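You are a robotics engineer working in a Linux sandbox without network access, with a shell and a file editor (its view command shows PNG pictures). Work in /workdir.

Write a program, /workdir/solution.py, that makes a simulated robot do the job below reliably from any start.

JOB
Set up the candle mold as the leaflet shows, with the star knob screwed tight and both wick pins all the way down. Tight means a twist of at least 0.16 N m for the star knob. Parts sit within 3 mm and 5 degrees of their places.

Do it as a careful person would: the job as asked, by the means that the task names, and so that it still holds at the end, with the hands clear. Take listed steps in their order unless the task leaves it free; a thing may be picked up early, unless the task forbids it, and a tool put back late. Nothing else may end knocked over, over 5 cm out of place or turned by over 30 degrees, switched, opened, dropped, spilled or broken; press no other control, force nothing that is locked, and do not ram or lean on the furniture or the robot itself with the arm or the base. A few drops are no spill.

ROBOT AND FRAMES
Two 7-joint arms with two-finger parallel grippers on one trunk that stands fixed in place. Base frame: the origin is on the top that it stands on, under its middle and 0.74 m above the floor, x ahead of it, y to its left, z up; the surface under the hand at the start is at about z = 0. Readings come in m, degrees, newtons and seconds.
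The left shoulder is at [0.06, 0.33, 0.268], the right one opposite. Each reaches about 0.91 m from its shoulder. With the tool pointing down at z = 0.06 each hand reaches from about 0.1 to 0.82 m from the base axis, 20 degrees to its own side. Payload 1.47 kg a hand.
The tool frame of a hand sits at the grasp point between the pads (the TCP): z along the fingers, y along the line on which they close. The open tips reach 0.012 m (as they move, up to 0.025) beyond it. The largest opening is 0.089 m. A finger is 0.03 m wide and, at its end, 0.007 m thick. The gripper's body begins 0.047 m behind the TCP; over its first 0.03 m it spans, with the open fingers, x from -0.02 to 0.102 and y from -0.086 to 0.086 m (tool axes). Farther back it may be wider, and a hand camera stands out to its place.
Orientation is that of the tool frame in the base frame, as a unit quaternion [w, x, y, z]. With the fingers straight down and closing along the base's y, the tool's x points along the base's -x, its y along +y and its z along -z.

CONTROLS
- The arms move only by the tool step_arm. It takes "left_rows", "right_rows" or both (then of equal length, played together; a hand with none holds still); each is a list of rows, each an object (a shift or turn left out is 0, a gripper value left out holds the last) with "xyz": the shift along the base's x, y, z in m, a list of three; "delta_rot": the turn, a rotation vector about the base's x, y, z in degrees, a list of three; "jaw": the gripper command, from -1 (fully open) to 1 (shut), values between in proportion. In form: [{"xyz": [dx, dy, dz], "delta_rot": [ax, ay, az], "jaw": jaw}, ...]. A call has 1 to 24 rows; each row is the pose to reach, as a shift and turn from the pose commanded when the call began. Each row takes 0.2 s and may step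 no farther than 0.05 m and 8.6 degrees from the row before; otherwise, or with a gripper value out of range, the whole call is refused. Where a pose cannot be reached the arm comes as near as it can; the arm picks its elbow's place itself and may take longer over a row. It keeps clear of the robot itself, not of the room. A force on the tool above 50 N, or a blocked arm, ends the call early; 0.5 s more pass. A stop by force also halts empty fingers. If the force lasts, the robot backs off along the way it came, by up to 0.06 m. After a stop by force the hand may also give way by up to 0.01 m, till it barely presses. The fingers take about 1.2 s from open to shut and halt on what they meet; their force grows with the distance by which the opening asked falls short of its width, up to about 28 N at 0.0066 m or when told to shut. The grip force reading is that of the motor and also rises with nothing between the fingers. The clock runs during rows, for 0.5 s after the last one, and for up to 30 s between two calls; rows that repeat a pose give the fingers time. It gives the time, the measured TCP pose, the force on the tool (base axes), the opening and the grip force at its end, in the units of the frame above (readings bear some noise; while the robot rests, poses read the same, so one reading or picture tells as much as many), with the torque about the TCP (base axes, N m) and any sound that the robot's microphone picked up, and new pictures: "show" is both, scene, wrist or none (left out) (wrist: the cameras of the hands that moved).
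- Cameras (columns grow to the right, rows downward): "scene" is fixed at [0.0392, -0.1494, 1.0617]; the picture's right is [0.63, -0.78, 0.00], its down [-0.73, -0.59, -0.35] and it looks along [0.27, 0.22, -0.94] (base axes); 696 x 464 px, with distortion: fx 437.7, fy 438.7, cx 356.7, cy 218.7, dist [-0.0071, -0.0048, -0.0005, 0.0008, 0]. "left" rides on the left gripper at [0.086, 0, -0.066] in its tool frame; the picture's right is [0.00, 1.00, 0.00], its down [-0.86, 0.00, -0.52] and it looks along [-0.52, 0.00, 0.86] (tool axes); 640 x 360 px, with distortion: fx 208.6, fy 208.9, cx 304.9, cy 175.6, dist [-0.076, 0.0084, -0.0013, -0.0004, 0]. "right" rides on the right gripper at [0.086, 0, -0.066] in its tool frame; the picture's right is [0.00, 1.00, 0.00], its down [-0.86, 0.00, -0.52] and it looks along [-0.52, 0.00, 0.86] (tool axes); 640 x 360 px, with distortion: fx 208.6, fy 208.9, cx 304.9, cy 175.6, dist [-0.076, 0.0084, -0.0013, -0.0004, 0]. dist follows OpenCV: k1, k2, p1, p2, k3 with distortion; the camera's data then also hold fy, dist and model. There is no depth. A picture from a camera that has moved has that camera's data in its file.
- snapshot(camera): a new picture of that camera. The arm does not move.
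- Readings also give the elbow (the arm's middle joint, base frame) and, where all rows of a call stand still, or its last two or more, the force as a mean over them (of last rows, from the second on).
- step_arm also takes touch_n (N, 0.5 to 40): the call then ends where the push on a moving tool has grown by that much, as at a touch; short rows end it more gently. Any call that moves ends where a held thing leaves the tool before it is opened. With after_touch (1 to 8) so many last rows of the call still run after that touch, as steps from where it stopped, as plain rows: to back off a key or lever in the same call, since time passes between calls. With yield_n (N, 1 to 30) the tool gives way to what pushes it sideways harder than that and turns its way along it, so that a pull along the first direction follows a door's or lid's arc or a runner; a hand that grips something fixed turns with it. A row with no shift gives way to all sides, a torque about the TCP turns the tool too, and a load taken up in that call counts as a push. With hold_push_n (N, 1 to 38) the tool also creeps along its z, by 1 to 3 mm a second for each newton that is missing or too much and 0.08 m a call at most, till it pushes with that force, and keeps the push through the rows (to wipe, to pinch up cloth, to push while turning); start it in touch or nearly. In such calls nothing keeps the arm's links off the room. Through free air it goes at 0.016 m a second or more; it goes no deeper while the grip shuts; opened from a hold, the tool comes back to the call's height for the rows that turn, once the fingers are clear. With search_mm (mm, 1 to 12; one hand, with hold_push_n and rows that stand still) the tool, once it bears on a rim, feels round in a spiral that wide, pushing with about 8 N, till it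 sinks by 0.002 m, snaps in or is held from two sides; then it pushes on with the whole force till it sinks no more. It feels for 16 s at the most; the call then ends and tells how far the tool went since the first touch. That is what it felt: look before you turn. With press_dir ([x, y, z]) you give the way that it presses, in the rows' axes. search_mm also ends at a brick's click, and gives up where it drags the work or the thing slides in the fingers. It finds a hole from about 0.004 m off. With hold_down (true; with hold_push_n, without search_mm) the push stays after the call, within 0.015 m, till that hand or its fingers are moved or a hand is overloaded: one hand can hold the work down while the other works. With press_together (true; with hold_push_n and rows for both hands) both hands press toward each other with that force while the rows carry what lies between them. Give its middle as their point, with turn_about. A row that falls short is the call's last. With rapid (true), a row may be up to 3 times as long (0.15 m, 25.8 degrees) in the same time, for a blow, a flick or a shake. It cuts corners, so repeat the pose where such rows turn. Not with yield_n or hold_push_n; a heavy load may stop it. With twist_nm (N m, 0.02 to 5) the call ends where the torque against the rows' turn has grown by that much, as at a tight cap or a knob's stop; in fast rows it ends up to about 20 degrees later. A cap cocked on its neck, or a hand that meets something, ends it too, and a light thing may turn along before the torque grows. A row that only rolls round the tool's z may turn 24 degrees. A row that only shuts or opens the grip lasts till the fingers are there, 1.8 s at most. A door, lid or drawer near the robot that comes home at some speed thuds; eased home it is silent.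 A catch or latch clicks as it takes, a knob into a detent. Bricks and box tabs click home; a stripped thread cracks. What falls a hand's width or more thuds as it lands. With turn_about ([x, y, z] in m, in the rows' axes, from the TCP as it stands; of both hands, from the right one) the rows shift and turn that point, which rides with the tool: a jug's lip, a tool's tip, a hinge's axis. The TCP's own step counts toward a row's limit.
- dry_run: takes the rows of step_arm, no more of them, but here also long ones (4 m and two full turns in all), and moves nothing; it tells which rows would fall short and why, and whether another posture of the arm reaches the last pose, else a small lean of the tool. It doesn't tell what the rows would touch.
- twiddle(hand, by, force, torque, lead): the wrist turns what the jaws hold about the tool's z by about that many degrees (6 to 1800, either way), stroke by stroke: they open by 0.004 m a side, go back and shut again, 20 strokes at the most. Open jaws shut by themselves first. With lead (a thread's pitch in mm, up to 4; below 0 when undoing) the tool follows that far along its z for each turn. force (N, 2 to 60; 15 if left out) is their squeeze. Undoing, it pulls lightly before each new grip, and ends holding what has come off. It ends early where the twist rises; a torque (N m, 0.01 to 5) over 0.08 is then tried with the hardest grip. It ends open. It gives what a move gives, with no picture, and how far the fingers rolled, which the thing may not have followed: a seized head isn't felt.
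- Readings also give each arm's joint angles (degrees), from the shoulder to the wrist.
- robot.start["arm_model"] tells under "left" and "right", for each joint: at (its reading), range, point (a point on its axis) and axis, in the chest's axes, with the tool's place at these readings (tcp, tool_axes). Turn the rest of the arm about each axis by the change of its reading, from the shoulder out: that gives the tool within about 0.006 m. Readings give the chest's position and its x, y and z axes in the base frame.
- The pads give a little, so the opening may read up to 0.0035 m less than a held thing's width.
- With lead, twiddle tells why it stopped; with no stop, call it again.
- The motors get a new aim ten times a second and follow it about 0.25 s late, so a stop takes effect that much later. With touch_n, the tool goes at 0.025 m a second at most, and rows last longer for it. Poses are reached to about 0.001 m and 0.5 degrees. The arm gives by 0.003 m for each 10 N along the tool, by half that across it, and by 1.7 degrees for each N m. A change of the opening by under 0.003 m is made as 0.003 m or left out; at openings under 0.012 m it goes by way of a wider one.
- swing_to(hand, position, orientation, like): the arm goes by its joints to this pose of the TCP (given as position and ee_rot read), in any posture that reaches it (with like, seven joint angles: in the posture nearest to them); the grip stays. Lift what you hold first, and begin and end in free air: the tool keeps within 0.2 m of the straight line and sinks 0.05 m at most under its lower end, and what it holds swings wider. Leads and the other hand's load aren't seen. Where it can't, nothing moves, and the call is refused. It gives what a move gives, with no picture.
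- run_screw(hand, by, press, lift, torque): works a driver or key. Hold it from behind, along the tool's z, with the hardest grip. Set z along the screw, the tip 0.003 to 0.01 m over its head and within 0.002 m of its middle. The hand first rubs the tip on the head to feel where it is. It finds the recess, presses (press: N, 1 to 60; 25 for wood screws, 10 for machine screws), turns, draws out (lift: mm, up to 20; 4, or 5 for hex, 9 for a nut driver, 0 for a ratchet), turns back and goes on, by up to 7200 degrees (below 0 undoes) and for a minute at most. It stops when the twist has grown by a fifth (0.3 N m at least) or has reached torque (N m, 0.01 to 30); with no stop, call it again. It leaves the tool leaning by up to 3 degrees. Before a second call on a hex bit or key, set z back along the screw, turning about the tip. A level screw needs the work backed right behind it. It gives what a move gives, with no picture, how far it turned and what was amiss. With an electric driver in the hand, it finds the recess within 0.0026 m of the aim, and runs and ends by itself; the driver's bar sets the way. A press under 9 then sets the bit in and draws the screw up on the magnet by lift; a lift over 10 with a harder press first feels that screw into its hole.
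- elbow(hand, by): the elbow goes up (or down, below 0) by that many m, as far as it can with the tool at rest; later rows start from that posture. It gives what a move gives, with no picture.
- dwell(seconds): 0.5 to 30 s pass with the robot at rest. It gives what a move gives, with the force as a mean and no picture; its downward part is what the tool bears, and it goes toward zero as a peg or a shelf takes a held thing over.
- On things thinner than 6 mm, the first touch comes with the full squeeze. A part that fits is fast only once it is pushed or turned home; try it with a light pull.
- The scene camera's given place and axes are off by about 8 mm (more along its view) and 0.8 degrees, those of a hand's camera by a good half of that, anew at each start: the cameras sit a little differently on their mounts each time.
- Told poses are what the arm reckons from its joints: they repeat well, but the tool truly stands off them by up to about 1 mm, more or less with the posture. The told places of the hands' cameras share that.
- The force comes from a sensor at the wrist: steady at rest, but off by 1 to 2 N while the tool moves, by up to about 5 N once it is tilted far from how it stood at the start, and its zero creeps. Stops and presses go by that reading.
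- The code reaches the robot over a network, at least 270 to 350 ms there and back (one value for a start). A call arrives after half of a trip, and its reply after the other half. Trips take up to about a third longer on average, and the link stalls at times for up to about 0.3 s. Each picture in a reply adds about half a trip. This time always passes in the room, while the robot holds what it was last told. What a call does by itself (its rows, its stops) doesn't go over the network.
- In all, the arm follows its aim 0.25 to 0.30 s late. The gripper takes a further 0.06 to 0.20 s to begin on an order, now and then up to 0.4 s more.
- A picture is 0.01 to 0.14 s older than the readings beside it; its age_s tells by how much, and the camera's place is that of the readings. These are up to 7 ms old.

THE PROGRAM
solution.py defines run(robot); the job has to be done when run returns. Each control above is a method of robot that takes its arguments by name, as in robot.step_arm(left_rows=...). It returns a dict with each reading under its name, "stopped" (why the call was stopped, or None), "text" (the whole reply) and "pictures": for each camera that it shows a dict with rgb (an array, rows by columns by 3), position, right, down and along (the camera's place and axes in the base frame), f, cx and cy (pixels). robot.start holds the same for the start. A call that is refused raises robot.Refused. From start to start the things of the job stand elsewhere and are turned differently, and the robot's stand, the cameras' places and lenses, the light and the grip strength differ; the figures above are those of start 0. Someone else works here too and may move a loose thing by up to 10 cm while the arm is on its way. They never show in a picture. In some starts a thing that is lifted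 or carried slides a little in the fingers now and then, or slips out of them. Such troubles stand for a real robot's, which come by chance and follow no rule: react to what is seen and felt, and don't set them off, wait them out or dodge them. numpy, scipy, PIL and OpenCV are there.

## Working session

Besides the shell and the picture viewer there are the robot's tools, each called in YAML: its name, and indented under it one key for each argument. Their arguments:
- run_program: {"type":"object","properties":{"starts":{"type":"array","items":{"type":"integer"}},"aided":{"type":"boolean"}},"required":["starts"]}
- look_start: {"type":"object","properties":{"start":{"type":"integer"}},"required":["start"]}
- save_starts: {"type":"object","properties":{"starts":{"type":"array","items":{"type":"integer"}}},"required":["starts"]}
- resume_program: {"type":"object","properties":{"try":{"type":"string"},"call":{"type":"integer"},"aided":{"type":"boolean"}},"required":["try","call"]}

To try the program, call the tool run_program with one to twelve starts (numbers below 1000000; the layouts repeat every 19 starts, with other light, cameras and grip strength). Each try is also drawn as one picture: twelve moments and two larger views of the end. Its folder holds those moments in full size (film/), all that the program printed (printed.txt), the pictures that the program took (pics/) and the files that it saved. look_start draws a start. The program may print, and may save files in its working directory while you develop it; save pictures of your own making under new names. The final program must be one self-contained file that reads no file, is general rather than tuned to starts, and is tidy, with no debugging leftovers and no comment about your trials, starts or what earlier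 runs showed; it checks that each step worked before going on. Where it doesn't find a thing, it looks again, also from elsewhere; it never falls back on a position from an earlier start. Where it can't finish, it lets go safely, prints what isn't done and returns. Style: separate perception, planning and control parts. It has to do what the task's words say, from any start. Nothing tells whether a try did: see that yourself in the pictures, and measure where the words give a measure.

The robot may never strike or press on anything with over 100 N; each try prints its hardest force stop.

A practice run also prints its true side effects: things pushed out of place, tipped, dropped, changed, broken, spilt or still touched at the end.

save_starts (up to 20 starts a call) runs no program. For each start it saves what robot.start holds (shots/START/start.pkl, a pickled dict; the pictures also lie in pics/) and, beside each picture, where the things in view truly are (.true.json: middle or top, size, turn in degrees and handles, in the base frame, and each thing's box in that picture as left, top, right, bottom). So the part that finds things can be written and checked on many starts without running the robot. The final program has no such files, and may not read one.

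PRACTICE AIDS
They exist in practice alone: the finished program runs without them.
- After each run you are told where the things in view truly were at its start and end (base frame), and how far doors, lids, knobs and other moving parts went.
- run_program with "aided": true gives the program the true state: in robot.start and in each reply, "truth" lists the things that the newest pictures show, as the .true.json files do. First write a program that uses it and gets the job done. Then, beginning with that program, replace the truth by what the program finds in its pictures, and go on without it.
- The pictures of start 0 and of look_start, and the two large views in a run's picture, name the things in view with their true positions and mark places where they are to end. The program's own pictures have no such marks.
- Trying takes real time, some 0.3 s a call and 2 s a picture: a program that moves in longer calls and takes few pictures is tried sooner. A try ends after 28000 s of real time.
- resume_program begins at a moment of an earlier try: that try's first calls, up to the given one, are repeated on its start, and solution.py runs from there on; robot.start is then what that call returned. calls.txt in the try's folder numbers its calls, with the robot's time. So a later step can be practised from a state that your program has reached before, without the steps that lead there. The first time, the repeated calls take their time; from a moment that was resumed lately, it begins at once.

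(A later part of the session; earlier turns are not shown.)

```bash
cd /workdir/dev; cat src/50_job.py
```

```text
# ======================================================================================================
# The job
# ======================================================================================================

STEPS = [("seal", -1), ("seal", 1), ("tube", -1), ("tube", 1), ("yoke", 0), ("knob", 0), ("pin", -1), ("pin", 1)]
TRIES_A_STEP = 20
PECKS = 0.0012 * np.array([(0, 0), (1, 0), (-1, 0), (0, 1), (0, -1), (2, 0), (-2, 0),
                           (1.2, 1.2), (-1.2, 1.2), (1.2, -1.2), (-1.2, -1.2)])
PIN_SLIDE = 0.025


@dataclass
class Hold:
    """A part in a hand: how it was taken, where it sits in the tool frame, and how often fitting it has failed."""
    side: str
    transfer: Transfer
    place: np.ndarray
    failures: int = 0


class Job:
    def __init__(self, robot):
        self.hands = Hands(robot)
        self.arms = {side: Arm(side, robot.start) for side in SIDES}
        self.scene = Scene([arm.column(0.065) for arm in self.arms.values()])
        self.planner = Planner(self.arms, self.scene, self.hands.joints)
        self.mounts = {side: Mount(carry(invert(self.hands.pose(side)), robot.start["pictures"][side]["position"]))
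                       for side in SIDES}
        self.side = SIDES[0]
        self.hold = None
        self.way_back = []
        self.trying = None
        self.knob_tight = False

    # ---- Getting about and looking

    @property
    def mold(self):
        if not self.scene.of_kind("base"):
            raise Moved("the base is not where it was")
        return self.scene.of_kind("base")[0]

    def swing_to(self, side, goal):
        hands, barred = self.hands, []
        load = Thing(self.scene.held.kind, self.hold.place) if self.hold and self.hold.side == side else None
        while np.abs(hands.joints(side) - goal).max() > 2:
            space = self.planner.space(side, other_joints=hands.joints(OTHER[side]))
            path = len(barred) < 5 and Route(space, hands.joints(side), goal, hands.opening(side), load, barred).find()
            if not path:
                raise Barred(f"no free way was found for the {side} arm")
            try:
                for joints in path:
                    leg = (hands.joints(side), joints)
                    hands.swing(self.arms[side], joints)
                return
            except Barred:
                barred.append(leg)

    def park(self, side):
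        if not self.hands.is_at(side, self.arms[side].tool(self.planner.rest[side]), 0.02, 20):
            self.swing_to(side, self.planner.rest[side])

    def travel(self, side, joints):
        self.park(OTHER[side])
        self.side = side
        self.swing_to(side, joints)

    def view(self, side):
        if self.hold:
            self.scene.held.pose = self.hands.pose(self.hold.side) @ self.hold.place
        return View(self.hands.picture(side), self.mounts[side], self.hands.pose(side), self.hands.opening(side))

    def views_from(self, side, postures):
        """Takes a picture from each posture that the arm can get to."""
        for joints in postures:
            if joints is not None:
                try:
                    self.travel(side, joints)
                except Trouble as trouble:
                    print(f"A view is left out: {trouble}.")
                else:
                    yield self.view(side)

    def look_over_table(self):
        """Finds the table, the leaflet, the base and some marks roughly, from high up; returns the views."""
        scene, views = self.scene, []
        self.planner.unseen = [box(0.8, 1.4, 0, 0.28, x=0.65)]
        for side in SIDES:
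            self.hands.lift(side, max(LOOKOUT_HEIGHT - self.hands.height(side), 0))
        for lookouts in (LOOKOUTS, MORE_LOOKOUTS):
            scene.things = []
            for side in SIDES[::-1]:
                views += self.views_from(side, self.planner.high_views(side, lookouts))
            scene.map_table(views)
            scene.discover(views, views, ("leaflet", "base", "board", "seal", "yoke"))
            if not scene.missing("leaflet") and not scene.missing("base"):
                return views
        raise Stuck("the leaflet or the base was not found")

    def survey(self):
        """Learns how each camera sits by looking at the base from three sides, and then finds all things."""
        scene, planner = self.scene, self.planner
        overviews = self.look_over_table()
        planner.unseen = [box(0.9, 1.4, 0, 0.135, x=0.6)]
        views = list(overviews)
        for side in SIDES:
            close = list(self.views_from(side, planner.round_views(side, self.mold.middle)))
            mount = self.mounts[side]
            mount.pose, mount.doubt = frame(), MOUNT_DOUBT
            far = [view for view in overviews if view.mount is mount]
            if len(close) < 2 or not scene.calibrate(mount, far + close):
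                raise Moved("the views of the base do not agree")
            views += close
        scene.start_anew(overviews, views)
        planner.unseen = []

    def search(self, needed):
        """Looks for whatever is missing, from one place after another, till the needed kinds are all found."""
        views = [self.view(self.side)]
        more = (view for side in (self.side, OTHER[self.side])
                for view in self.views_from(side, self.planner.high_views(side, LOOKOUTS + MORE_LOOKOUTS)))
        while views[-1] is not None:
            self.scene.discover(views[-2:], views, [kind for kind in KIT if self.scene.missing(kind)])
            if not any(self.scene.missing(kind) for kind in needed):
                return
            views.append(next(more, None))

    def look_at(self, target, earlier=()):
        """Measures the target, its neighbours and what the hand holds; ends the try if any has moved."""
        view = self.view(self.side)
        if self.hold:
            self.check_hold(view)
        if self.scene.update([*earlier, view], target.middle, target) > 0.007:
            raise Moved(f"things at the {target.kind} are not as they were")
        return view

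    # ---- Taking and letting go

    def slipped(self):
        return self.hold is not None and not self.hands.holds(self.hold.side, self.hold.transfer.grasp.width)

    def check_hold(self, view):
        if self.slipped():
            raise Moved(f"the {self.scene.held.kind} slipped out")
        tool = self.hands.pose(self.hold.side)
        if not self.scene.measure_held(view, tool, self.hands.opening(self.hold.side)):
            print(f"The {self.scene.held.kind} does not show well in the hand.")
        self.hold.place = invert(tool) @ self.scene.held.pose

    def take(self, transfer):
        part, grasp, visit = transfer.part, transfer.grasp, transfer.take
        side, (above, near, at) = visit.side, visit.way_in
        planned = at @ invert(grasp.pose)
        self.hands.grip(side, grasp.wide)
        self.travel(side, visit.joints)
        first = self.look_at(part)
        self.way_back = [above]
        self.hands.go(side, [near])
        self.look_at(part, [first])
        change = nearest_twin(part.kind, part.pose, planned) @ invert(planned)
        self.way_back = [change @ near, above]
        self.hands.go(side, [change @ near, change @ at], step=0.008, touch_n=5)
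        tool = self.hands.pose(side)
        self.hands.grip(side, 0)
        if not self.hands.holds(side, grasp.width):
            self.hands.grip(side, grasp.wide)
            raise Trouble(f"the fingers did not close on the {part.kind} as planned")
        self.hold, self.scene.held = Hold(side, transfer, invert(tool) @ change @ planned), part
        self.way_back = [moved(corner, (change @ at - at)[:3, 3]) for corner in visit.way_out]
        self.back_away()
        self.check_hold(self.view(side))

    def back_away(self):
        """Draws the hand back into free air, also after a part has slipped out on that way."""
        corners, self.way_back = self.way_back, []
        if corners and self.hands.move(self.side, corners) and self.slipped():
            self.hands.move(self.side, corners[-1:])

    def let_go(self, visit):
        """Opens the fingers and draws them back; returns the part."""
        side, part = self.side, self.scene.held
        part.pose = self.hands.pose(side) @ self.hold.place
        self.hands.grip(side, self.hold.transfer.grasp.wide)
        self.hold = self.scene.held = None
        self.way_back = [visit.way_out[-1]]
        self.hands.move(side, [self.hands.aim(side) @ shift(z=-BACK_OFF)], step=0.02)
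        return part

    def plan_put(self, goal):
        hold = self.hold
        grasp = replace(hold.transfer.grasp, pose=invert(hold.place))
        return self.planner.put(hold.side, self.scene.held, grasp, goal, self.hands.joints(hold.side))

    def set_down(self):
        """Puts the held part on bare mat: where that was planned, or else nearby, upright or as it is held."""
        side, part, planned = self.hold.side, self.scene.held, self.hold.transfer.goal
        nearby = [itertools.islice(self.planner.stopovers(part, part.middle, attitude), 10)
                  for attitude in (frame(), part.pose)]
        goals = itertools.chain([] if planned.on_mold else [planned], *nearby)
        visit = next(filter(None, map(self.plan_put, goals)), None)
        if visit is None:
            raise Trouble(f"no place was found to set the {part.kind} down")
        pose = visit.way_in[-1] @ self.hold.place
        self.travel(side, visit.joints)
        view = self.view(side)
        self.check_hold(view)
        if self.scene.update([view], pose[:3, 3]) > 0.007:
            raise Moved("things near the bare mat are not as they were")
        self.way_back = [visit.way_in[0]]
        self.hands.go(side, [moved(pose, 0.005 * UP) @ invert(self.hold.place)])
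        self.hands.sink(side, 0.006 if visit.gap else 0.012, 0.001)
        self.let_go(visit)
        part.pose = moved(part.pose, -part.points()[:, 2].min() * UP)
        self.scene.update([self.view(side)], part.middle, part)
        self.back_away()

    # ---- Fitting

    def sight(self, step, like):
        """Measures the seat and the held part; returns the tool pose, turned like another, that seats the part."""
        (kind, end), view = step, self.look_at(self.mold)
        seat, tool = self.mold.pose @ seat_of(kind, end), self.hands.pose(self.side)
        if kind == "pin":
            seat = self.scene.pin_seat(self.mold, end, view)
            self.hold.place = invert(tool) @ swivel_to_tip(view, self.scene.held.pose, tool[:3, 1])
        return nearest_twin(kind, seat, like, any_turn=kind == "knob") @ invert(self.hold.place)

    def insert(self, step, visit):
        """Lowers the held part into its seat; where it lands on a rim, it tries again a little to the side.

        A pin that binds on the last stretch is left to slide the rest of the way.
        """
        side, kind, hands = self.side, step[0], self.hands
        entry, like = ENTRY_DEPTH[kind], visit.way_in[-1] @ self.hold.place
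        hover, play = (entry + 0.025, PIN_SLIDE - visit.gap) if kind == "pin" else (entry + 0.01, 0.003)
        tool = self.sight(step, like)
        for peck in PECKS:
            self.way_back = [moved(tool, hover * UP), visit.way_in[0]]
            hands.go(side, self.way_back[:1], step=0.015)
            tool = self.sight(step, like)
            ahead = unit(tool[:3, 0] * (1, 1, 0))
            tool = moved(tool, peck[0] * ahead + peck[1] * np.cross(UP, ahead))
            hands.go(side, [moved(tool, (entry + 0.003) * UP)], step=0.008)
            if kind == "knob":
                hands.lower(side, tool[2, 3] + entry)
                if hands.start_thread(self.arms[side]):
                    self.knob_tight = hands.screw_down(self.arms[side], tool[2, 3])
                    return
            elif hands.lower(side, tool[2, 3] + visit.gap) < play:
                return
        raise Trouble(f"the {kind} does not go in")

    def deliver(self, step):
        """Puts the held part into its seat and checks that it sits there; sets it down if it is held unsuitably."""
        kind, end = step
        suits = self.scene.held.kind == kind and self.hold.failures < (3 if kind == "pin" else 1)
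        visit = suits and self.plan_put(Goal(self.mold.pose @ seat_of(kind, end), True))
        if not visit:
            self.set_down()
            return
        self.travel(self.hold.side, visit.joints)
        self.insert(step, visit)
        part = self.let_go(visit)
        if not self.scene.seat(part, end, self.view(self.side)):
            raise Trouble(f"the {kind} does not sit in its place")
        self.back_away()

    # ---- The order of things

    def steps_left(self):
        fitted = [part for mold in self.scene.of_kind("base") for part in mold.fitted] or self.scene.last_fitted
        done = {(part.kind, round(part.pose[0, 3] / CAVITY_X)) for part in fitted}
        return [step for step in STEPS if step not in done]

    def work_on(self, step):
        if not self.scene.calibrated:
            self.survey()
        if any(self.scene.missing(kind) for kind in KIT):
            self.search(("base", step[0]))
        if not self.hold:
            parts = self.scene.of_kind(step[0])
            if not parts:
                raise Stuck(f"no {step[0]} was found")
            transfer = self.planner.fetch(parts, Goal(self.mold.pose @ seat_of(*step), True))
            self.trying = (step[0], transfer.take.side, transfer.grasp.pitch)
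            self.take(transfer)
        self.deliver(step)

    def recover(self, trouble, kind):
        """Backs away, and makes sure that the next try rests on a new look or takes another way."""
        self.back_away()
        if self.slipped():
            self.hands.grip(self.hold.side, self.hold.transfer.grasp.wide)
            self.scene.lose(self.scene.held)
            self.hold = self.scene.held = None
        elif isinstance(trouble, Stuck):
            for part in self.scene.of_kind(kind):
                self.scene.lose(part)
        elif not isinstance(trouble, Moved):
            self.planner.setbacks[self.trying] += 3
            if self.hold:
                self.hold.failures += 1

    def assemble(self):
        tries = Counter()
        while self.steps_left() and tries[self.steps_left()[0]] < TRIES_A_STEP:
            step, self.trying = self.steps_left()[0], None
            tries[step] += 1
            try:
                self.work_on(step)
            except Trouble as trouble:
                print(f"At the {step[0]}: {trouble}.")
                tries[step] += 4 * isinstance(trouble, Stuck)
                self.recover(trouble, step[0])

    def finish(self):
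        """Sets down what is still held, takes the hands away and tells how the job stands."""
        for _ in range(3):
            try:
                if self.hold:
                    self.set_down()
                self.park(self.side)
                break
            except Trouble as trouble:
                print(f"While clearing away: {trouble}.")
                self.recover(trouble, None)
        left = [f"a {kind} is not fitted" for kind, _ in self.steps_left()]
        left += ["the knob is not tight"] * (not self.knob_tight)
        print("Not done: " + ", ".join(left) + "." if left else "The mold is set up.")


def run(robot):
    job = Job(robot)
    job.assemble()
    job.finish()
```

```bash
cd /workdir/dev; cat src/40_control.py src/35_grasps.py
```

```text
# ======================================================================================================
# Control
# ======================================================================================================

def jaw_for(opening):
    return float(np.clip(1 - 2 * opening / FULL_OPENING, -1, 1))


class Hands:
    """Moves the arms and keeps their newest readings."""

    def __init__(self, robot):
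        self.robot = robot
        self.state = robot.start
        self.aims = {}

    def ask(self, control, **arguments):
        try:
            return getattr(self.robot, control)(**arguments)
        except self.robot.Refused as refusal:
            raise Barred(f"{control} was refused: {refusal}") from None

    def act(self, control, **arguments):
        """Calls a control that moves; returns why it was stopped, or None."""
        self.state, self.aims = self.ask(control, **arguments), {}
        return self.state["stopped"]

    def picture(self, side):
        return self.ask("snapshot", camera=side)["pictures"][side]

    def pose(self, side):
        w, x, y, z = self.state[side + "_ee_rot"]
        return frame(Rotation.from_quat([x, y, z, w]).as_matrix(), self.state[side + "_position"])

    def is_at(self, side, pose, distance, angle):
        way, turn = difference(self.pose(side), pose)
        return np.linalg.norm(way) < distance and np.linalg.norm(turn) < angle

    def aim(self, side):
        """The pose from which rows count: the one last commanded or, where that is not known, the measured one."""
        known = side in self.aims and self.is_at(side, self.aims[side], 0.002, 1.5)
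        return self.aims[side] if known else self.pose(side)

    def joints(self, side):
        return np.array(self.state[side + "_joint angles"], float)

    def opening(self, side):
        return self.state[side + "_opening"]

    def holds(self, side, width):
        """Whether the shut fingers have something of about this width between them."""
        return 0.75 * width < self.opening(side) < width + 0.005

    def height(self, side):
        return self.state[side + "_position"][2]

    def load(self, side):
        """The force that pulls the hand down."""
        return -self.state[side + "_contact_force"][2]

    def swing(self, arm, joints):
        pose = arm.tool(joints)
        x, y, z, w = Rotation.from_matrix(pose[:3, :3]).as_quat().tolist()
        if stopped := self.act("swing_to", hand=arm.side, position=pose[:3, 3].tolist(), orientation=[w, x, y, z],
                               like=joints.tolist()):
            raise Trouble(f"the {arm.side} arm was stopped on its way: {stopped}")
        self.aims[arm.side] = pose

    def play(self, side, poses, **options):
        """Plays one row for each pose; returns why it was stopped, or None."""
        start = self.aim(side)
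        rows = [{"xyz": way.tolist(), "delta_rot": turn.tolist()}
                for way, turn in (difference(start, pose) for pose in poses)]
        stopped = self.act("step_arm", **{side + "_rows": rows}, **options)
        if not stopped and "hold_push_n" not in options:
            self.aims[side] = poses[-1]
        return stopped

    def move(self, side, corners, step=0.04, **options):
        """Goes along straight lines through the corners."""
        corners = [self.aim(side)] + corners
        for stretch in range(13):
            poses = [pose for a, b in zip(corners, corners[1:])
                     for pose in between(a, b, min(step * 1.3 ** stretch, 0.048), 8.0)]
            if len(poses) <= 24:
                break
        return self.play(side, poses, **options)

    def go(self, side, corners, **options):
        """The same through free air, where any stop or shortfall is trouble."""
        stopped = self.move(side, corners, **options)
        if stopped or not self.is_at(side, corners[-1], 0.006, 4):
            raise Trouble(f"the {side} hand did not arrive: {stopped or 'it fell short'}")

    def lift(self, side, by, **options):
        return self.move(side, [moved(self.aim(side), by * UP)], **options)

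    def sink(self, side, depth, pace):
        """Goes straight down, at this pace (m a row), till the hand touches something."""
        return self.lift(side, -depth, step=pace, touch_n=3)

    def press(self, side, newtons):
        self.play(side, [self.aim(side)] * 3, hold_push_n=newtons, press_dir=[0, 0, -1])

    def roll(self, side, degrees, pace, **options):
        """Turns the hand about its fingers' line, clockwise as the hand sees it."""
        turns = np.linspace(0, degrees, int(np.ceil(abs(degrees) / pace)) + 1)[1:]
        rows = [{"delta_rot": (turn * self.pose(side)[:3, 2]).tolist()} for turn in turns]
        return self.act("step_arm", **{side + "_rows": rows}, **options)

    def grip(self, side, opening):
        """Drives the fingers to an opening; returns the one that they reach."""
        if abs(self.opening(side) - opening) > 0.003:
            aims = self.aims
            self.act("step_arm", **{side + "_rows": [{"jaw": jaw_for(opening)}]})
            self.aims = aims
        return self.opening(side)

    def lower(self, side, height):
        """Feels its way down toward a height of the hand; returns by how much it stays above that."""
        for _ in range(4):
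            start = self.height(side)
            long_way = [(start - 0.008, 0.001), (height + 0.008, 0.004)] if start - height > 0.03 else []
            for goal, pace in long_way + [(height - 0.002, 0.001)]:
                if self.height(side) > goal and self.sink(side, self.height(side) - goal, pace):
                    break
            touch = self.height(side)
            self.press(side, 5)
            if self.height(side) - height < 0.002 or touch - self.height(side) < 0.001:
                break
        return self.height(side) - height

    def start_thread(self, arm):
        """Turns the held knob onto the post under a light push; returns whether it then stands a light pull."""
        side = arm.side
        turn = min(float(arm.room_to_roll(self.joints(side))), 200.0)
        self.roll(side, turn, 12, hold_push_n=4, twist_nm=0.12)
        height = self.height(side)
        for _ in range(8):
            self.lift(side, 0.0008)
            if self.load(side) > 2.0:
                return True
            if self.height(side) > height + 0.002:
                break
        self.lift(side, 0.005)
        self.roll(side, -turn, 20)
        return False

    def screw_down(self, arm, height):
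        """Screws the knob down; it is tight if, with the hand at this height, it stops a turn at the full twist."""
        side = arm.side
        for _ in range(6):
            if self.act("twiddle", hand=side, by=1800, lead=THREAD_PITCH_MM, torque=TIGHT_TWIST):
                if arm.room_to_roll(self.joints(side)) < 30:
                    self.roll(side, -60, 20)
                gripped = abs(self.grip(side, 0) - STAR_FLATS) < 0.006
                stopped = self.roll(side, 24, 1, hold_push_n=8, twist_nm=TIGHT_TWIST)
                if gripped and "torque" in (stopped or "") and self.height(side) - height < 0.004:
                    return True
        return False


@dataclass(eq=False)
class Grasp:
    """A tool pose in the part's frame, the opening that holds the part, and the opening to come with."""
    pose: np.ndarray
    width: float
    pitch: float
    cost: float

    @property
    def wide(self):
        return min(self.width + 0.018, FULL_OPENING)

    @property
    def in_line(self):
        """Whether a roll of the hand turns the part about its own axis."""
        return angle_between(self.pose[:3, 2], -UP) < 4 and np.linalg.norm(invert(self.pose)[:2, 3]) < 0.003


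def pinch(width, spot, pitch, across=0.0, depth=0.0, cost=0.0):
    """A grasp that closes along the y of a frame in the part, coming down its z but for the pitch.

    The frame's origin lies "depth" behind the fingertips and "across" off their middle.
    """
    pose = spot @ spin("x", 180) @ spin("y", pitch) @ shift(-across, 0, depth - tip_reach(width))
    return Grasp(pose, width, pitch, cost + 0.3 * (pitch < 0))


def usual_grasps(kind):
    """Grasps from about the part's upper side that leave its foot free for the seat."""
    for pitch in range(-60, 61, 10):
        sine, cost = np.sin(np.radians(abs(pitch))), (abs(pitch) / 25) ** 1.5
        corner = -np.sign(pitch) * min(0.008, 0.0004 * abs(pitch))
        dip = (0.015 - abs(corner)) * sine
        if kind == "seal" and abs(pitch) <= 40:
            yield pinch(2 * FLANGE_RADIUS, shift(z=0.003 + dip), pitch, corner, cost=cost)
        elif kind == "tube":
            for grip, more in ((0.030, 0.0), (0.018, 1.0)):
                yield pinch(2 * TUBE_RADIUS, shift(z=TUBE_LENGTH - grip), pitch, corner, cost=cost + more)
        elif kind == "yoke" and abs(pitch) <= 30:
            yield pinch(YOKE[1], shift(z=0.004 + 0.015 * sine), pitch, cost=cost)
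        elif kind == "knob":
            spot = shift(z=max(HUB_TOP, 0.003 + 0.015 * sine))
            yield pinch(STAR_FLATS, spot, pitch, cost=cost)
            yield pinch(2 * STAR_RADIUS, spot @ spin("z", 30), pitch, cost=cost + 1)
        elif kind == "pin":
            yield pinch(2 * HEAD_RADIUS, shift(z=HEAD_BOTTOM + 0.003 + dip), pitch, corner, cost=cost)


# Where else a part can be pinched: (width, frame in the part, least depth between the pads).
PINCHES = {
    "seal": [(2 * FLANGE_RADIUS, shift(z=0.006), 0.001), (2 * PLUG_RADIUS, shift(z=0.013), 0.002)],
    "tube": [(2 * TUBE_RADIUS, shift(z=TUBE_LENGTH - grip), 0.004) for grip in (0.024, 0.012)],
    "yoke": [(YOKE[1], shift(x, 0, z), 0.002) for x, z in ((0.0, 0.012), (-0.055, 0.009), (0.055, 0.009))]
    + [(YOKE[2], shift(0.05, 0, 0.009) @ spin("x", turn), 0.002) for turn in (-90, 90)],
    "knob": [(STAR_FLATS, shift(z=0.017), 0.003)]
    + [(2 * STAR_RADIUS, shift(z=height) @ spin("z", 30), 0.002) for height in (0.017, 0.0135)],
    "pin": [(2 * HEAD_RADIUS, shift(z=0.107), 0.002)],
}


def other_grasps(kind, step):
    """Grasps from any side, for parts that lie awkwardly."""
    for (width, spot, depth), pitch, across in itertools.product(PINCHES[kind], range(-180, 180, step),
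                                                                 (0.0, -0.009, 0.009)):
        depth += 0.003 * abs(np.sin(np.radians(pitch))) * (kind != "pin")
        yield pinch(width, spot, pitch, across, depth, 2 + abs(pitch) / 60 + 50 * abs(across) + 100 * abs(spot[0, 3]))


@dataclass
class Visit:
    """A reach to a tool pose: the first posture, the corners of the ways in and out, and the gap under the part."""
    side: str
    joints: np.ndarray
    way_in: list
    way_out: list
    cost: float
    gap: float = 0.0


CLEAR_HEIGHT, BACK_OFF = 0.145, 0.04


def ways_up(arm, pose, first, below):
    """Ways from a tool pose, through a first shift, to where what hangs "below" the TCP is over everything."""
    near = moved(pose, first)
    home = unit((arm.shoulder - pose[:3, 3]) * (1, 1, 0))
    rise = max(CLEAR_HEIGHT + below - near[2, 3], 0.015)
    for inward in (0.0, 0.04, 0.09, 0.15, -0.05):
        yield [near, moved(near, rise * UP + inward * home)]


def hang_of(load):
    return max(0.03, -min(solid.surface()[:, 2].min() for solid in load.solids()))


def plan_visit(space, pose, opening, load, lift, joints_now, taking, roll):
    """Plans the empty way (along the fingers) and the loaded way (upward) to and from a tool pose."""
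    arm = space.arm
    postures = arm.postures(pose)
    if not len(postures):
        return None
    costs = arm.strain(postures) + np.abs(postures - joints_now).max(1) / 300
    costs[(space.link_gaps(postures) < 0) | (arm.room_to_roll(postures) < roll)] = np.inf
    below = hang_of(Thing(load.kind, frame(pose[:3, :3]) @ load.pose))

    def load_passes(path):
        """A part that is taken from right beside something only has to get steadily away from that."""
        tools = arm.tool(path[int(lift / 0.012) + 1:])
        gaps, way = space.load_gaps(tools, load), cdist(tools[:, :3, 3], tools[:1, :3, 3])
        return (gaps > taking * np.minimum(gaps[0] - 0.001 + 0.15 * way, 0)).all()

    def first_free(joints, ways, held):
        for way in ways:
            path = arm.follow(joints, way)
            if path is not None and space.path_gaps(path, opening).min() > 0 and (not held or load_passes(path)):
                return way, path[-1]
        return None

    for _ in range(4):
        best = int(np.argmin(costs))
        if not np.isfinite(costs[best]):
            break
        joints, cost = postures[best], costs[best]
        costs[np.abs(postures - joints).max(1) < 25] = np.inf
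        empty = first_free(joints, ways_up(arm, pose, -BACK_OFF * pose[:3, 2], 0.03), False)
        loaded = empty and first_free(joints, ways_up(arm, pose, lift * UP, below), True)
        if loaded:
            (way_in, begin), (way_out, _) = (empty, loaded) if taking else (loaded, empty)
            return Visit(arm.side, begin, way_in[::-1] + [pose], way_out, float(cost))
    return None


def tool_poses(space, part_poses, grasp):
    """The (cost, tool pose) pairs of a grasp at which the hand is free and maybe in reach, cheapest first."""
    poses = part_poses @ grasp.pose
    wrist = poses[:, :3, 3] - WRIST_TO_TCP[2] * poses[:, :3, 2] - space.arm.shoulder
    poses = poses[(poses[:, 2, 2] < -0.3) & (np.linalg.norm(wrist, axis=1) < 0.72)]
    if not len(poses):
        return []
    gaps = np.minimum(space.hand_gaps(poses, grasp.wide), space.hand_gaps(poses, grasp.width))
    costs = (np.maximum(0, 1 - gaps / 0.015) ** 2).sum(1) + 2 * (1 + poses[:, 2, 2]) + 3 * np.abs(poses[:, 2, 1])
    return [(costs[i], poses[i]) for i in np.argsort(costs) if gaps[i].min() > 0]


def best_visit(space, kind, part_poses, grasp, joints_now, taking, lift, roll=0.0):
    """The best of the first few visits that work with this grasp at any of the part's poses."""
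    load, best, tries = Thing(kind, invert(grasp.pose)), None, 0
    for cost, pose in tool_poses(space, part_poses, grasp):
        if best is not None and (cost + 0.3 > best.cost or tries > 5):
            break
        visit = plan_visit(space, pose, grasp.wide, load, lift, joints_now, taking, roll)
        tries += visit is not None
        if visit is not None and (best is None or visit.cost + cost < best.cost):
            visit.cost += cost
            best = visit
    return best
```

```bash
cd /workdir/dev; cat src/38_planner.py; cat dbg.py; cat x_resume.py
```

```text
THREAD_START = 150.0
STOPOVER_COST, HIGHEST_COST = 1.5, 40
OPEN_PLACE = np.array([0.45, -0.2, 0.0])

# An overturned part is let go in one of these attitudes: (least tilt that counts as overturned, attitudes).
RIGHTING = {"seal": (100, list(spin("y", (55, 62)))), "yoke": (60, list(spin("y", (50, 60, 72)))),
            "knob": (100, [spin("y", 88) @ spin("z", 30)])}

# Places from which the left hand looks over the table, and the right one mirrored: (x, y, yaw, pitch).
LOOKOUTS = ((0.32, 0.2, 0, 15), (0.5, 0.0, -90, 15))
MORE_LOOKOUTS = ((0.4, 0.3, 90, 15), (0.55, 0.1, 0, 15), (0.4, 0.1, 160, 10))
LOOKOUT_HEIGHT = 0.38


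def downward(x, y, z, yaw, pitch=0.0):
    return shift(x, y, z) @ spin("z", yaw) @ spin("x", 180) @ spin("y", pitch)


@dataclass
class Goal:
    """Where a part is to be put: into its seat, or down on the mat, turned by up to some angle, to be taken anew."""
    pose: np.ndarray
    on_mold: bool
    free_turn: float = 180.0


@dataclass
class Transfer:
    cost: float
    part: Thing
    grasp: Grasp
    take: Visit
    goal: Goal


class Planner:
    """Chooses arms, grasps and ways for the scene as it is known."""

    def __init__(self, arms, scene, joints_of):
        self.arms, self.scene, self.joints_of = arms, scene, joints_of
        self.unseen = []
        self.setbacks = Counter()
        self.rest = {}
        for side, arm in arms.items():
            postures = arm.postures(downward(0.2, 0.6 * OUTWARD[side], 0.40, 60 * OUTWARD[side]))
            self.rest[side] = postures[arm.strain(postures).argmin()]

    def space(self, side, without=None, other_joints=None):
        """What an arm has to avoid, with the other arm at rest unless its joints are given."""
        solids = [solid for thing in self.scene.things if thing not in (without, self.scene.held)
                  for solid in thing.solids()]
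        return Space(self.arms[side], solids + self.unseen, self.arms[OTHER[side]],
                     self.rest[OTHER[side]] if other_joints is None else other_joints)

    def posture(self, side, pose):
        """The easiest free posture for a tool pose, or None."""
        postures = self.arms[side].postures(pose)
        if len(postures):
            postures = postures[self.space(side).path_gaps(postures, FULL_OPENING) > 0.005]
        return postures[self.arms[side].strain(postures).argmin()] if len(postures) else None

    def high_views(self, side, lookouts):
        for x, y, yaw, pitch in lookouts:
            yield self.posture(side, downward(x, y * OUTWARD[side], LOOKOUT_HEIGHT, yaw * OUTWARD[side], pitch))

    def round_views(self, side, middle):
        """Postures that look at a point on the table from three sides."""
        for turn in bearing(middle - self.arms[side].shoulder) + np.array([-100, 0, 100]):
            postures = (self.posture(side, downward(*middle[:2], z, turn) @ shift(-0.03)) for z in (0.2, 0.27))
            yield from itertools.islice((joints for joints in postures if joints is not None), 1)

    def put(self, side, part, grasp, goal, joints):
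        """The visit that puts a held part at its goal, or None.

        The knob has to sit in line with the wrist. If the fingers are in the way, a part may be let go
        a little over the mat, and a pin a little over its seat.
        """
        screwing = goal.on_mold and part.kind == "knob"
        if screwing and not grasp.in_line:
            return None
        if goal.on_mold:
            poses = goal.pose @ twins_of(part.kind, any_turn=screwing)
        else:
            twins = frame(goal.pose[:3, :3]) @ twins_of(part.kind, 2)
            tools = twins @ grasp.pose
            poses = (shift(*goal.pose[:3, 3]) @ spin("z", np.arange(-goal.free_turn, goal.free_turn, 15))
                     @ twins[np.argmin(np.abs(tools[:, 2, 1]) + tools[:, 2, 2])])
        space, gaps = self.space(side, part), [0.0]
        if part.kind == "pin" or not goal.on_mold:
            gaps += [0.008, 0.016] + [0.03, 0.045] * (part.kind == "seal")
        for gap in gaps:
            lift = 0.01 + (ENTRY_DEPTH[part.kind] - gap) * goal.on_mold
            visit = best_visit(space, part.kind, shift(z=0.003 + gap) @ poses, grasp, joints, False, lift,
                               THREAD_START * screwing)
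            if visit:
                return replace(visit, cost=visit.cost + 200 * gap, gap=gap)
        return None

    def takes(self, part, stands_for=None, fineness=1):
        """The ways of taking a part: (least cost, part, grasp, a function that plans the visit)."""
        on_mold = any(np.linalg.norm((part.middle - mold.middle)[:2]) < 0.08 for mold in self.scene.of_kind("base"))
        lift = ENTRY_DEPTH[part.kind] + 0.01 if on_mold else 0.05 if part.kind == "pin" else 0.02
        poses = part.pose @ twins_of(part.kind, 12 / fineness)
        grasps = [*usual_grasps(part.kind), *other_grasps(part.kind, 15 // fineness)]
        return [(grasp.cost + self.setbacks[part.kind, side, grasp.pitch], stands_for or part, grasp,
                 cache(partial(best_visit, space, part.kind, poses, grasp, self.joints_of(side), True, lift)))
                for side in SIDES for space in [self.space(side, stands_for or part)] for grasp in grasps]

    def transfer(self, takes, goal, limit):
        """The cheapest of the takes, if there is one under the limit, after which the part can be put at the goal."""
        best = None
        for cost, part, grasp, plan in sorted(takes, key=lambda take: take[0]):
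            if cost + 1.5 > limit:
                break
            take = not (goal.on_mold and part.kind == "knob" and not grasp.in_line) and plan()
            put = take and cost + take.cost + 0.5 < limit and self.put(take.side, part, grasp, goal, take.joints)
            if put and cost + take.cost + put.cost < limit:
                best = Transfer(cost + take.cost + put.cost, part, grasp, take, goal)
                limit = best.cost
        return best

    def stopovers(self, part, near, attitude=np.eye(4)):
        """Goals on bare mat, apart from everything and from each other, nearest to a point first.

        A tube, knob or pin that is not upright there has its top toward the robot.
        """
        spots, lying = self.scene.bare_spots, Thing(part.kind, frame(attitude[:3, :3]))
        for solid in self.scene.solids(part):
            spots = spots[solid.distance(spots + 0.005 * UP) > 0.05 + part.size / 2]
        while len(spots):
            spot = spots[np.linalg.norm(spots - near, axis=1).argmin()]
            spots = spots[np.linalg.norm(spots - spot, axis=1) > 0.07]
            turned = spin("z", bearing(-spot) - bearing(attitude[:3, 2])) @ lying.pose
            yield Goal(moved(turned, spot - lying.points()[:, 2].min() * UP), False,
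                       180 if lying.tilt < 5 or part.kind in ("seal", "yoke") else 45)

    def by_stopover(self, part, takes, seat, limit):
        """The cheapest transfer that stands the part where it is easily fitted from; its cost includes that."""
        best = None
        for near in ((part.middle + seat.pose[:3, 3]) / 2, OPEN_PLACE):
            for stop in itertools.islice(self.stopovers(part, near), 4):
                second = self.transfer(self.takes(Thing(part.kind, stop.pose), part), seat, min(limit - 3, 7))
                first = second and self.transfer(takes, stop, limit - second.cost - STOPOVER_COST)
                if first:
                    best = replace(first, cost=first.cost + second.cost + STOPOVER_COST)
                    limit = best.cost - 1
        return best

    def to_open_place(self, part, takes):
        """A transfer that turns an overturned part a good way back, or else just brings it to an open place.

        The knob is laid on its side. A seal or the yoke is leant on its edge, so that it tips upright.
        """
        overturned, turned = RIGHTING.get(part.kind, (180, []))
        for attitude in turned * (part.tilt > overturned) + [part.pose]:
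            stops = (stop for stop in self.stopovers(part, OPEN_PLACE, attitude)
                     if np.linalg.norm(stop.pose[:2, 3] - part.pose[:2, 3]) > 0.06)
            for stop in itertools.islice(stops, 5):
                if transfer := self.transfer(takes, stop, HIGHEST_COST):
                    return transfer
        return None

    def fetch(self, parts, seat):
        """A transfer of one of the parts into the seat, or to a place from which that is easier."""
        for fineness in (1, 3):
            takes = {part: self.takes(part, fineness=fineness) for part in parts}
            best = self.transfer(sum(takes.values(), []), seat, HIGHEST_COST)
            for part in parts:
                if part.kind != "pin" and (best is None or best.cost > 8):
                    best = self.by_stopover(part, takes[part], seat, best.cost if best else HIGHEST_COST) or best
            for part in parts:
                best = best or self.to_open_place(part, takes[part])
            if best:
                return best
        raise Stuck(f"no way was found to take the {parts[0].kind}")


# ---- development only: logging
import pickle, time, traceback
LOG = open('log.txt', 'w')
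def say(*a): print(*a, file=LOG, flush=True)
def r1(v, k=1000, n=1): return np.round(np.array(v, float) * k, n).tolist()
class Spy:
    def __init__(s, robot):
        s.r = robot; s.start = robot.start; s.Refused = robot.Refused; s.state = robot.start; s.n = 0; s.calls = 0; s.truth = []
    def __getattr__(s, name):
        def call(**k):
            try: o = getattr(s.r, name)(**k)
            except s.r.Refused as e: say('   REFUSED', name, e); raise
            s.calls += 1
            if 'left_position' in o: s.state = o
            if name == 'snapshot':
                s.n += 1; s.truth = o.get('truth', [])
                pickle.dump(dict(tag='', side=k['camera'], pic=o['pictures'][k['camera']], truth=s.truth, state={a: b for a, b in s.state.items() if a not in ('pictures', 'text', 'truth', 'arm_model')}), open('view%03d.pkl' % s.n, 'wb'))
                say(f'   c{s.calls} view{s.n}')
            else:
                h = k.get('hand') or ('left' if 'left_rows' in k else 'right'); rows = k.get(h + '_rows'); d = ''
                if rows: d = f"{len(rows)}x " + ' '.join(f"{a}={r1(b) if a == 'xyz' else r1(b, 1, 2)}" for a, b in rows[-1].items() if a != 'delta_rot' or np.abs(b).max() > 0.05)
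                opts = {a: b for a, b in k.items() if a not in ('hand', 'position', 'orientation', 'like', 'press_dir') and not a.endswith('_rows')}
                say(f"   c{s.calls} t{o['time_s']:.0f} {name[:5]} {h[0]} {d} {opts or ''} -> {r1(o[h + '_position'])} F{o[h + '_contact_force']} Tz{o[h + '_ft_torque'][2]} op{o[h + '_opening'] * 1000:.1f}/{o[h + '_grasp_force']:.0f} {(o['stopped'] or '')[:110]}" + (' SOUND ' + str(o.get('heard')) if o.get('heard') else ''))
            return o
        return call
def err_of(spy, thing):
    out = []
    for t in things_from_truth(spy.truth):
        if t.kind == thing.kind:
            c = carry(thing.pose, [0, 0, t.height / 2]); out.append((np.linalg.norm(c - t.centre), r1(c - t.centre), round(thing.tilt, 1), t.raw['tilt'], round((heading(thing.pose) - t.raw['yaw'] + 30) % 60 - 30, 1)))
    return min(out)[1:] if out else None
def run(robot):
    if not robot.start.get('pictures'): robot.start['pictures'] = {h: robot.snapshot(camera=h)['pictures'][h] for h in SIDES}
    spy = Spy(robot); job = Job(spy); plans = []; t0 = time.process_time()
    def wrap(name, before=None, after=None):
        obj = job if hasattr(job, name) else job.hands if hasattr(job.hands, name) else job.planner
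        f = getattr(obj, name)
        def g(*a):
            say('>>', name, before(*a) if before else '')
            try: o = f(*a)
            except Trouble as e: say('!!', name, type(e).__name__, e); raise
            if after: say('<<', name, after(o, *a))
            return o
        setattr(obj, name, g)
    def taking(t):
        plans.append(f'{t.part.kind[:2]}:{t.take.side[0]}{t.grasp.pitch}' + '*' * (not t.goal.on_mold)); return plans[-1], round(float(t.cost), 1)
    wrap('take', taking); wrap('deliver'); wrap('set_down'); wrap('search'); wrap('insert'); wrap('screw_down', None, lambda o, *a: o); wrap('fetch', None, lambda o, *a: round(time.process_time() - t0))
    wrap('lower', None, lambda o, *a: round(o * 1000, 1)); wrap('start_thread', None, lambda o, a: o); wrap('sight', None, lambda o, *a: (r1(o[:3, 3]), r1(job.hold.place[:3, 3])))
    wrap('survey', None, lambda o: [(t.kind, r1(t.pose[:3, 3], n=0), round(t.tilt)) for t in job.scene.things])
    shares, fits, scene = {}, [], job.scene
    follow, measure_on, best_guess, plain_fit = scene.follow, scene.measure_on, scene.best_guess, fit
    def spy_follow(thing, view, old):
        o = follow(thing, view, old); shares[old] = o[0]; return o
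    def spy_on(mold, part, *a):
        share, pose = measure_on(mold, part, *a); T = invert(mold.pose @ part.pose) @ pose
        say('report', part.kind, round(share, 2), r1(T[:3, 3]), round(angle_between(T[:3, 2], UP), 1)); return share, pose
    def spy_fit(things, *a):
        o = plain_fit(things, *a)
        if len(things) == 1 and scene.held and things[0].kind == scene.held.kind: fits.append(round(float(o[0][0]), 2))
        return o
    scene.follow, scene.measure_on, globals()['fit'] = spy_follow, spy_on, spy_fit
    wrap('look_at', None, lambda o, t, *a: (t.kind, err_of(spy, t), round(float(shares.get(t, -1)), 2)))
    wrap('check_hold', None, lambda o, v: (err_of(spy, job.scene.held), fits[-4:]))
    if 'prepare' in globals(): prepare(job, spy)
    try:
        job.assemble(); job.finish()
    except Exception:
        traceback.print_exc(file=LOG); LOG.flush(); raise
    print(' '.join(plans), 'cpu', round(time.process_time() - t0))

def prepare(job, spy):
    job.scene.last_fitted = [Thing(k, seat_of(k, e)) for k, e in STEPS[:1]]
    del STEPS[2:]
```

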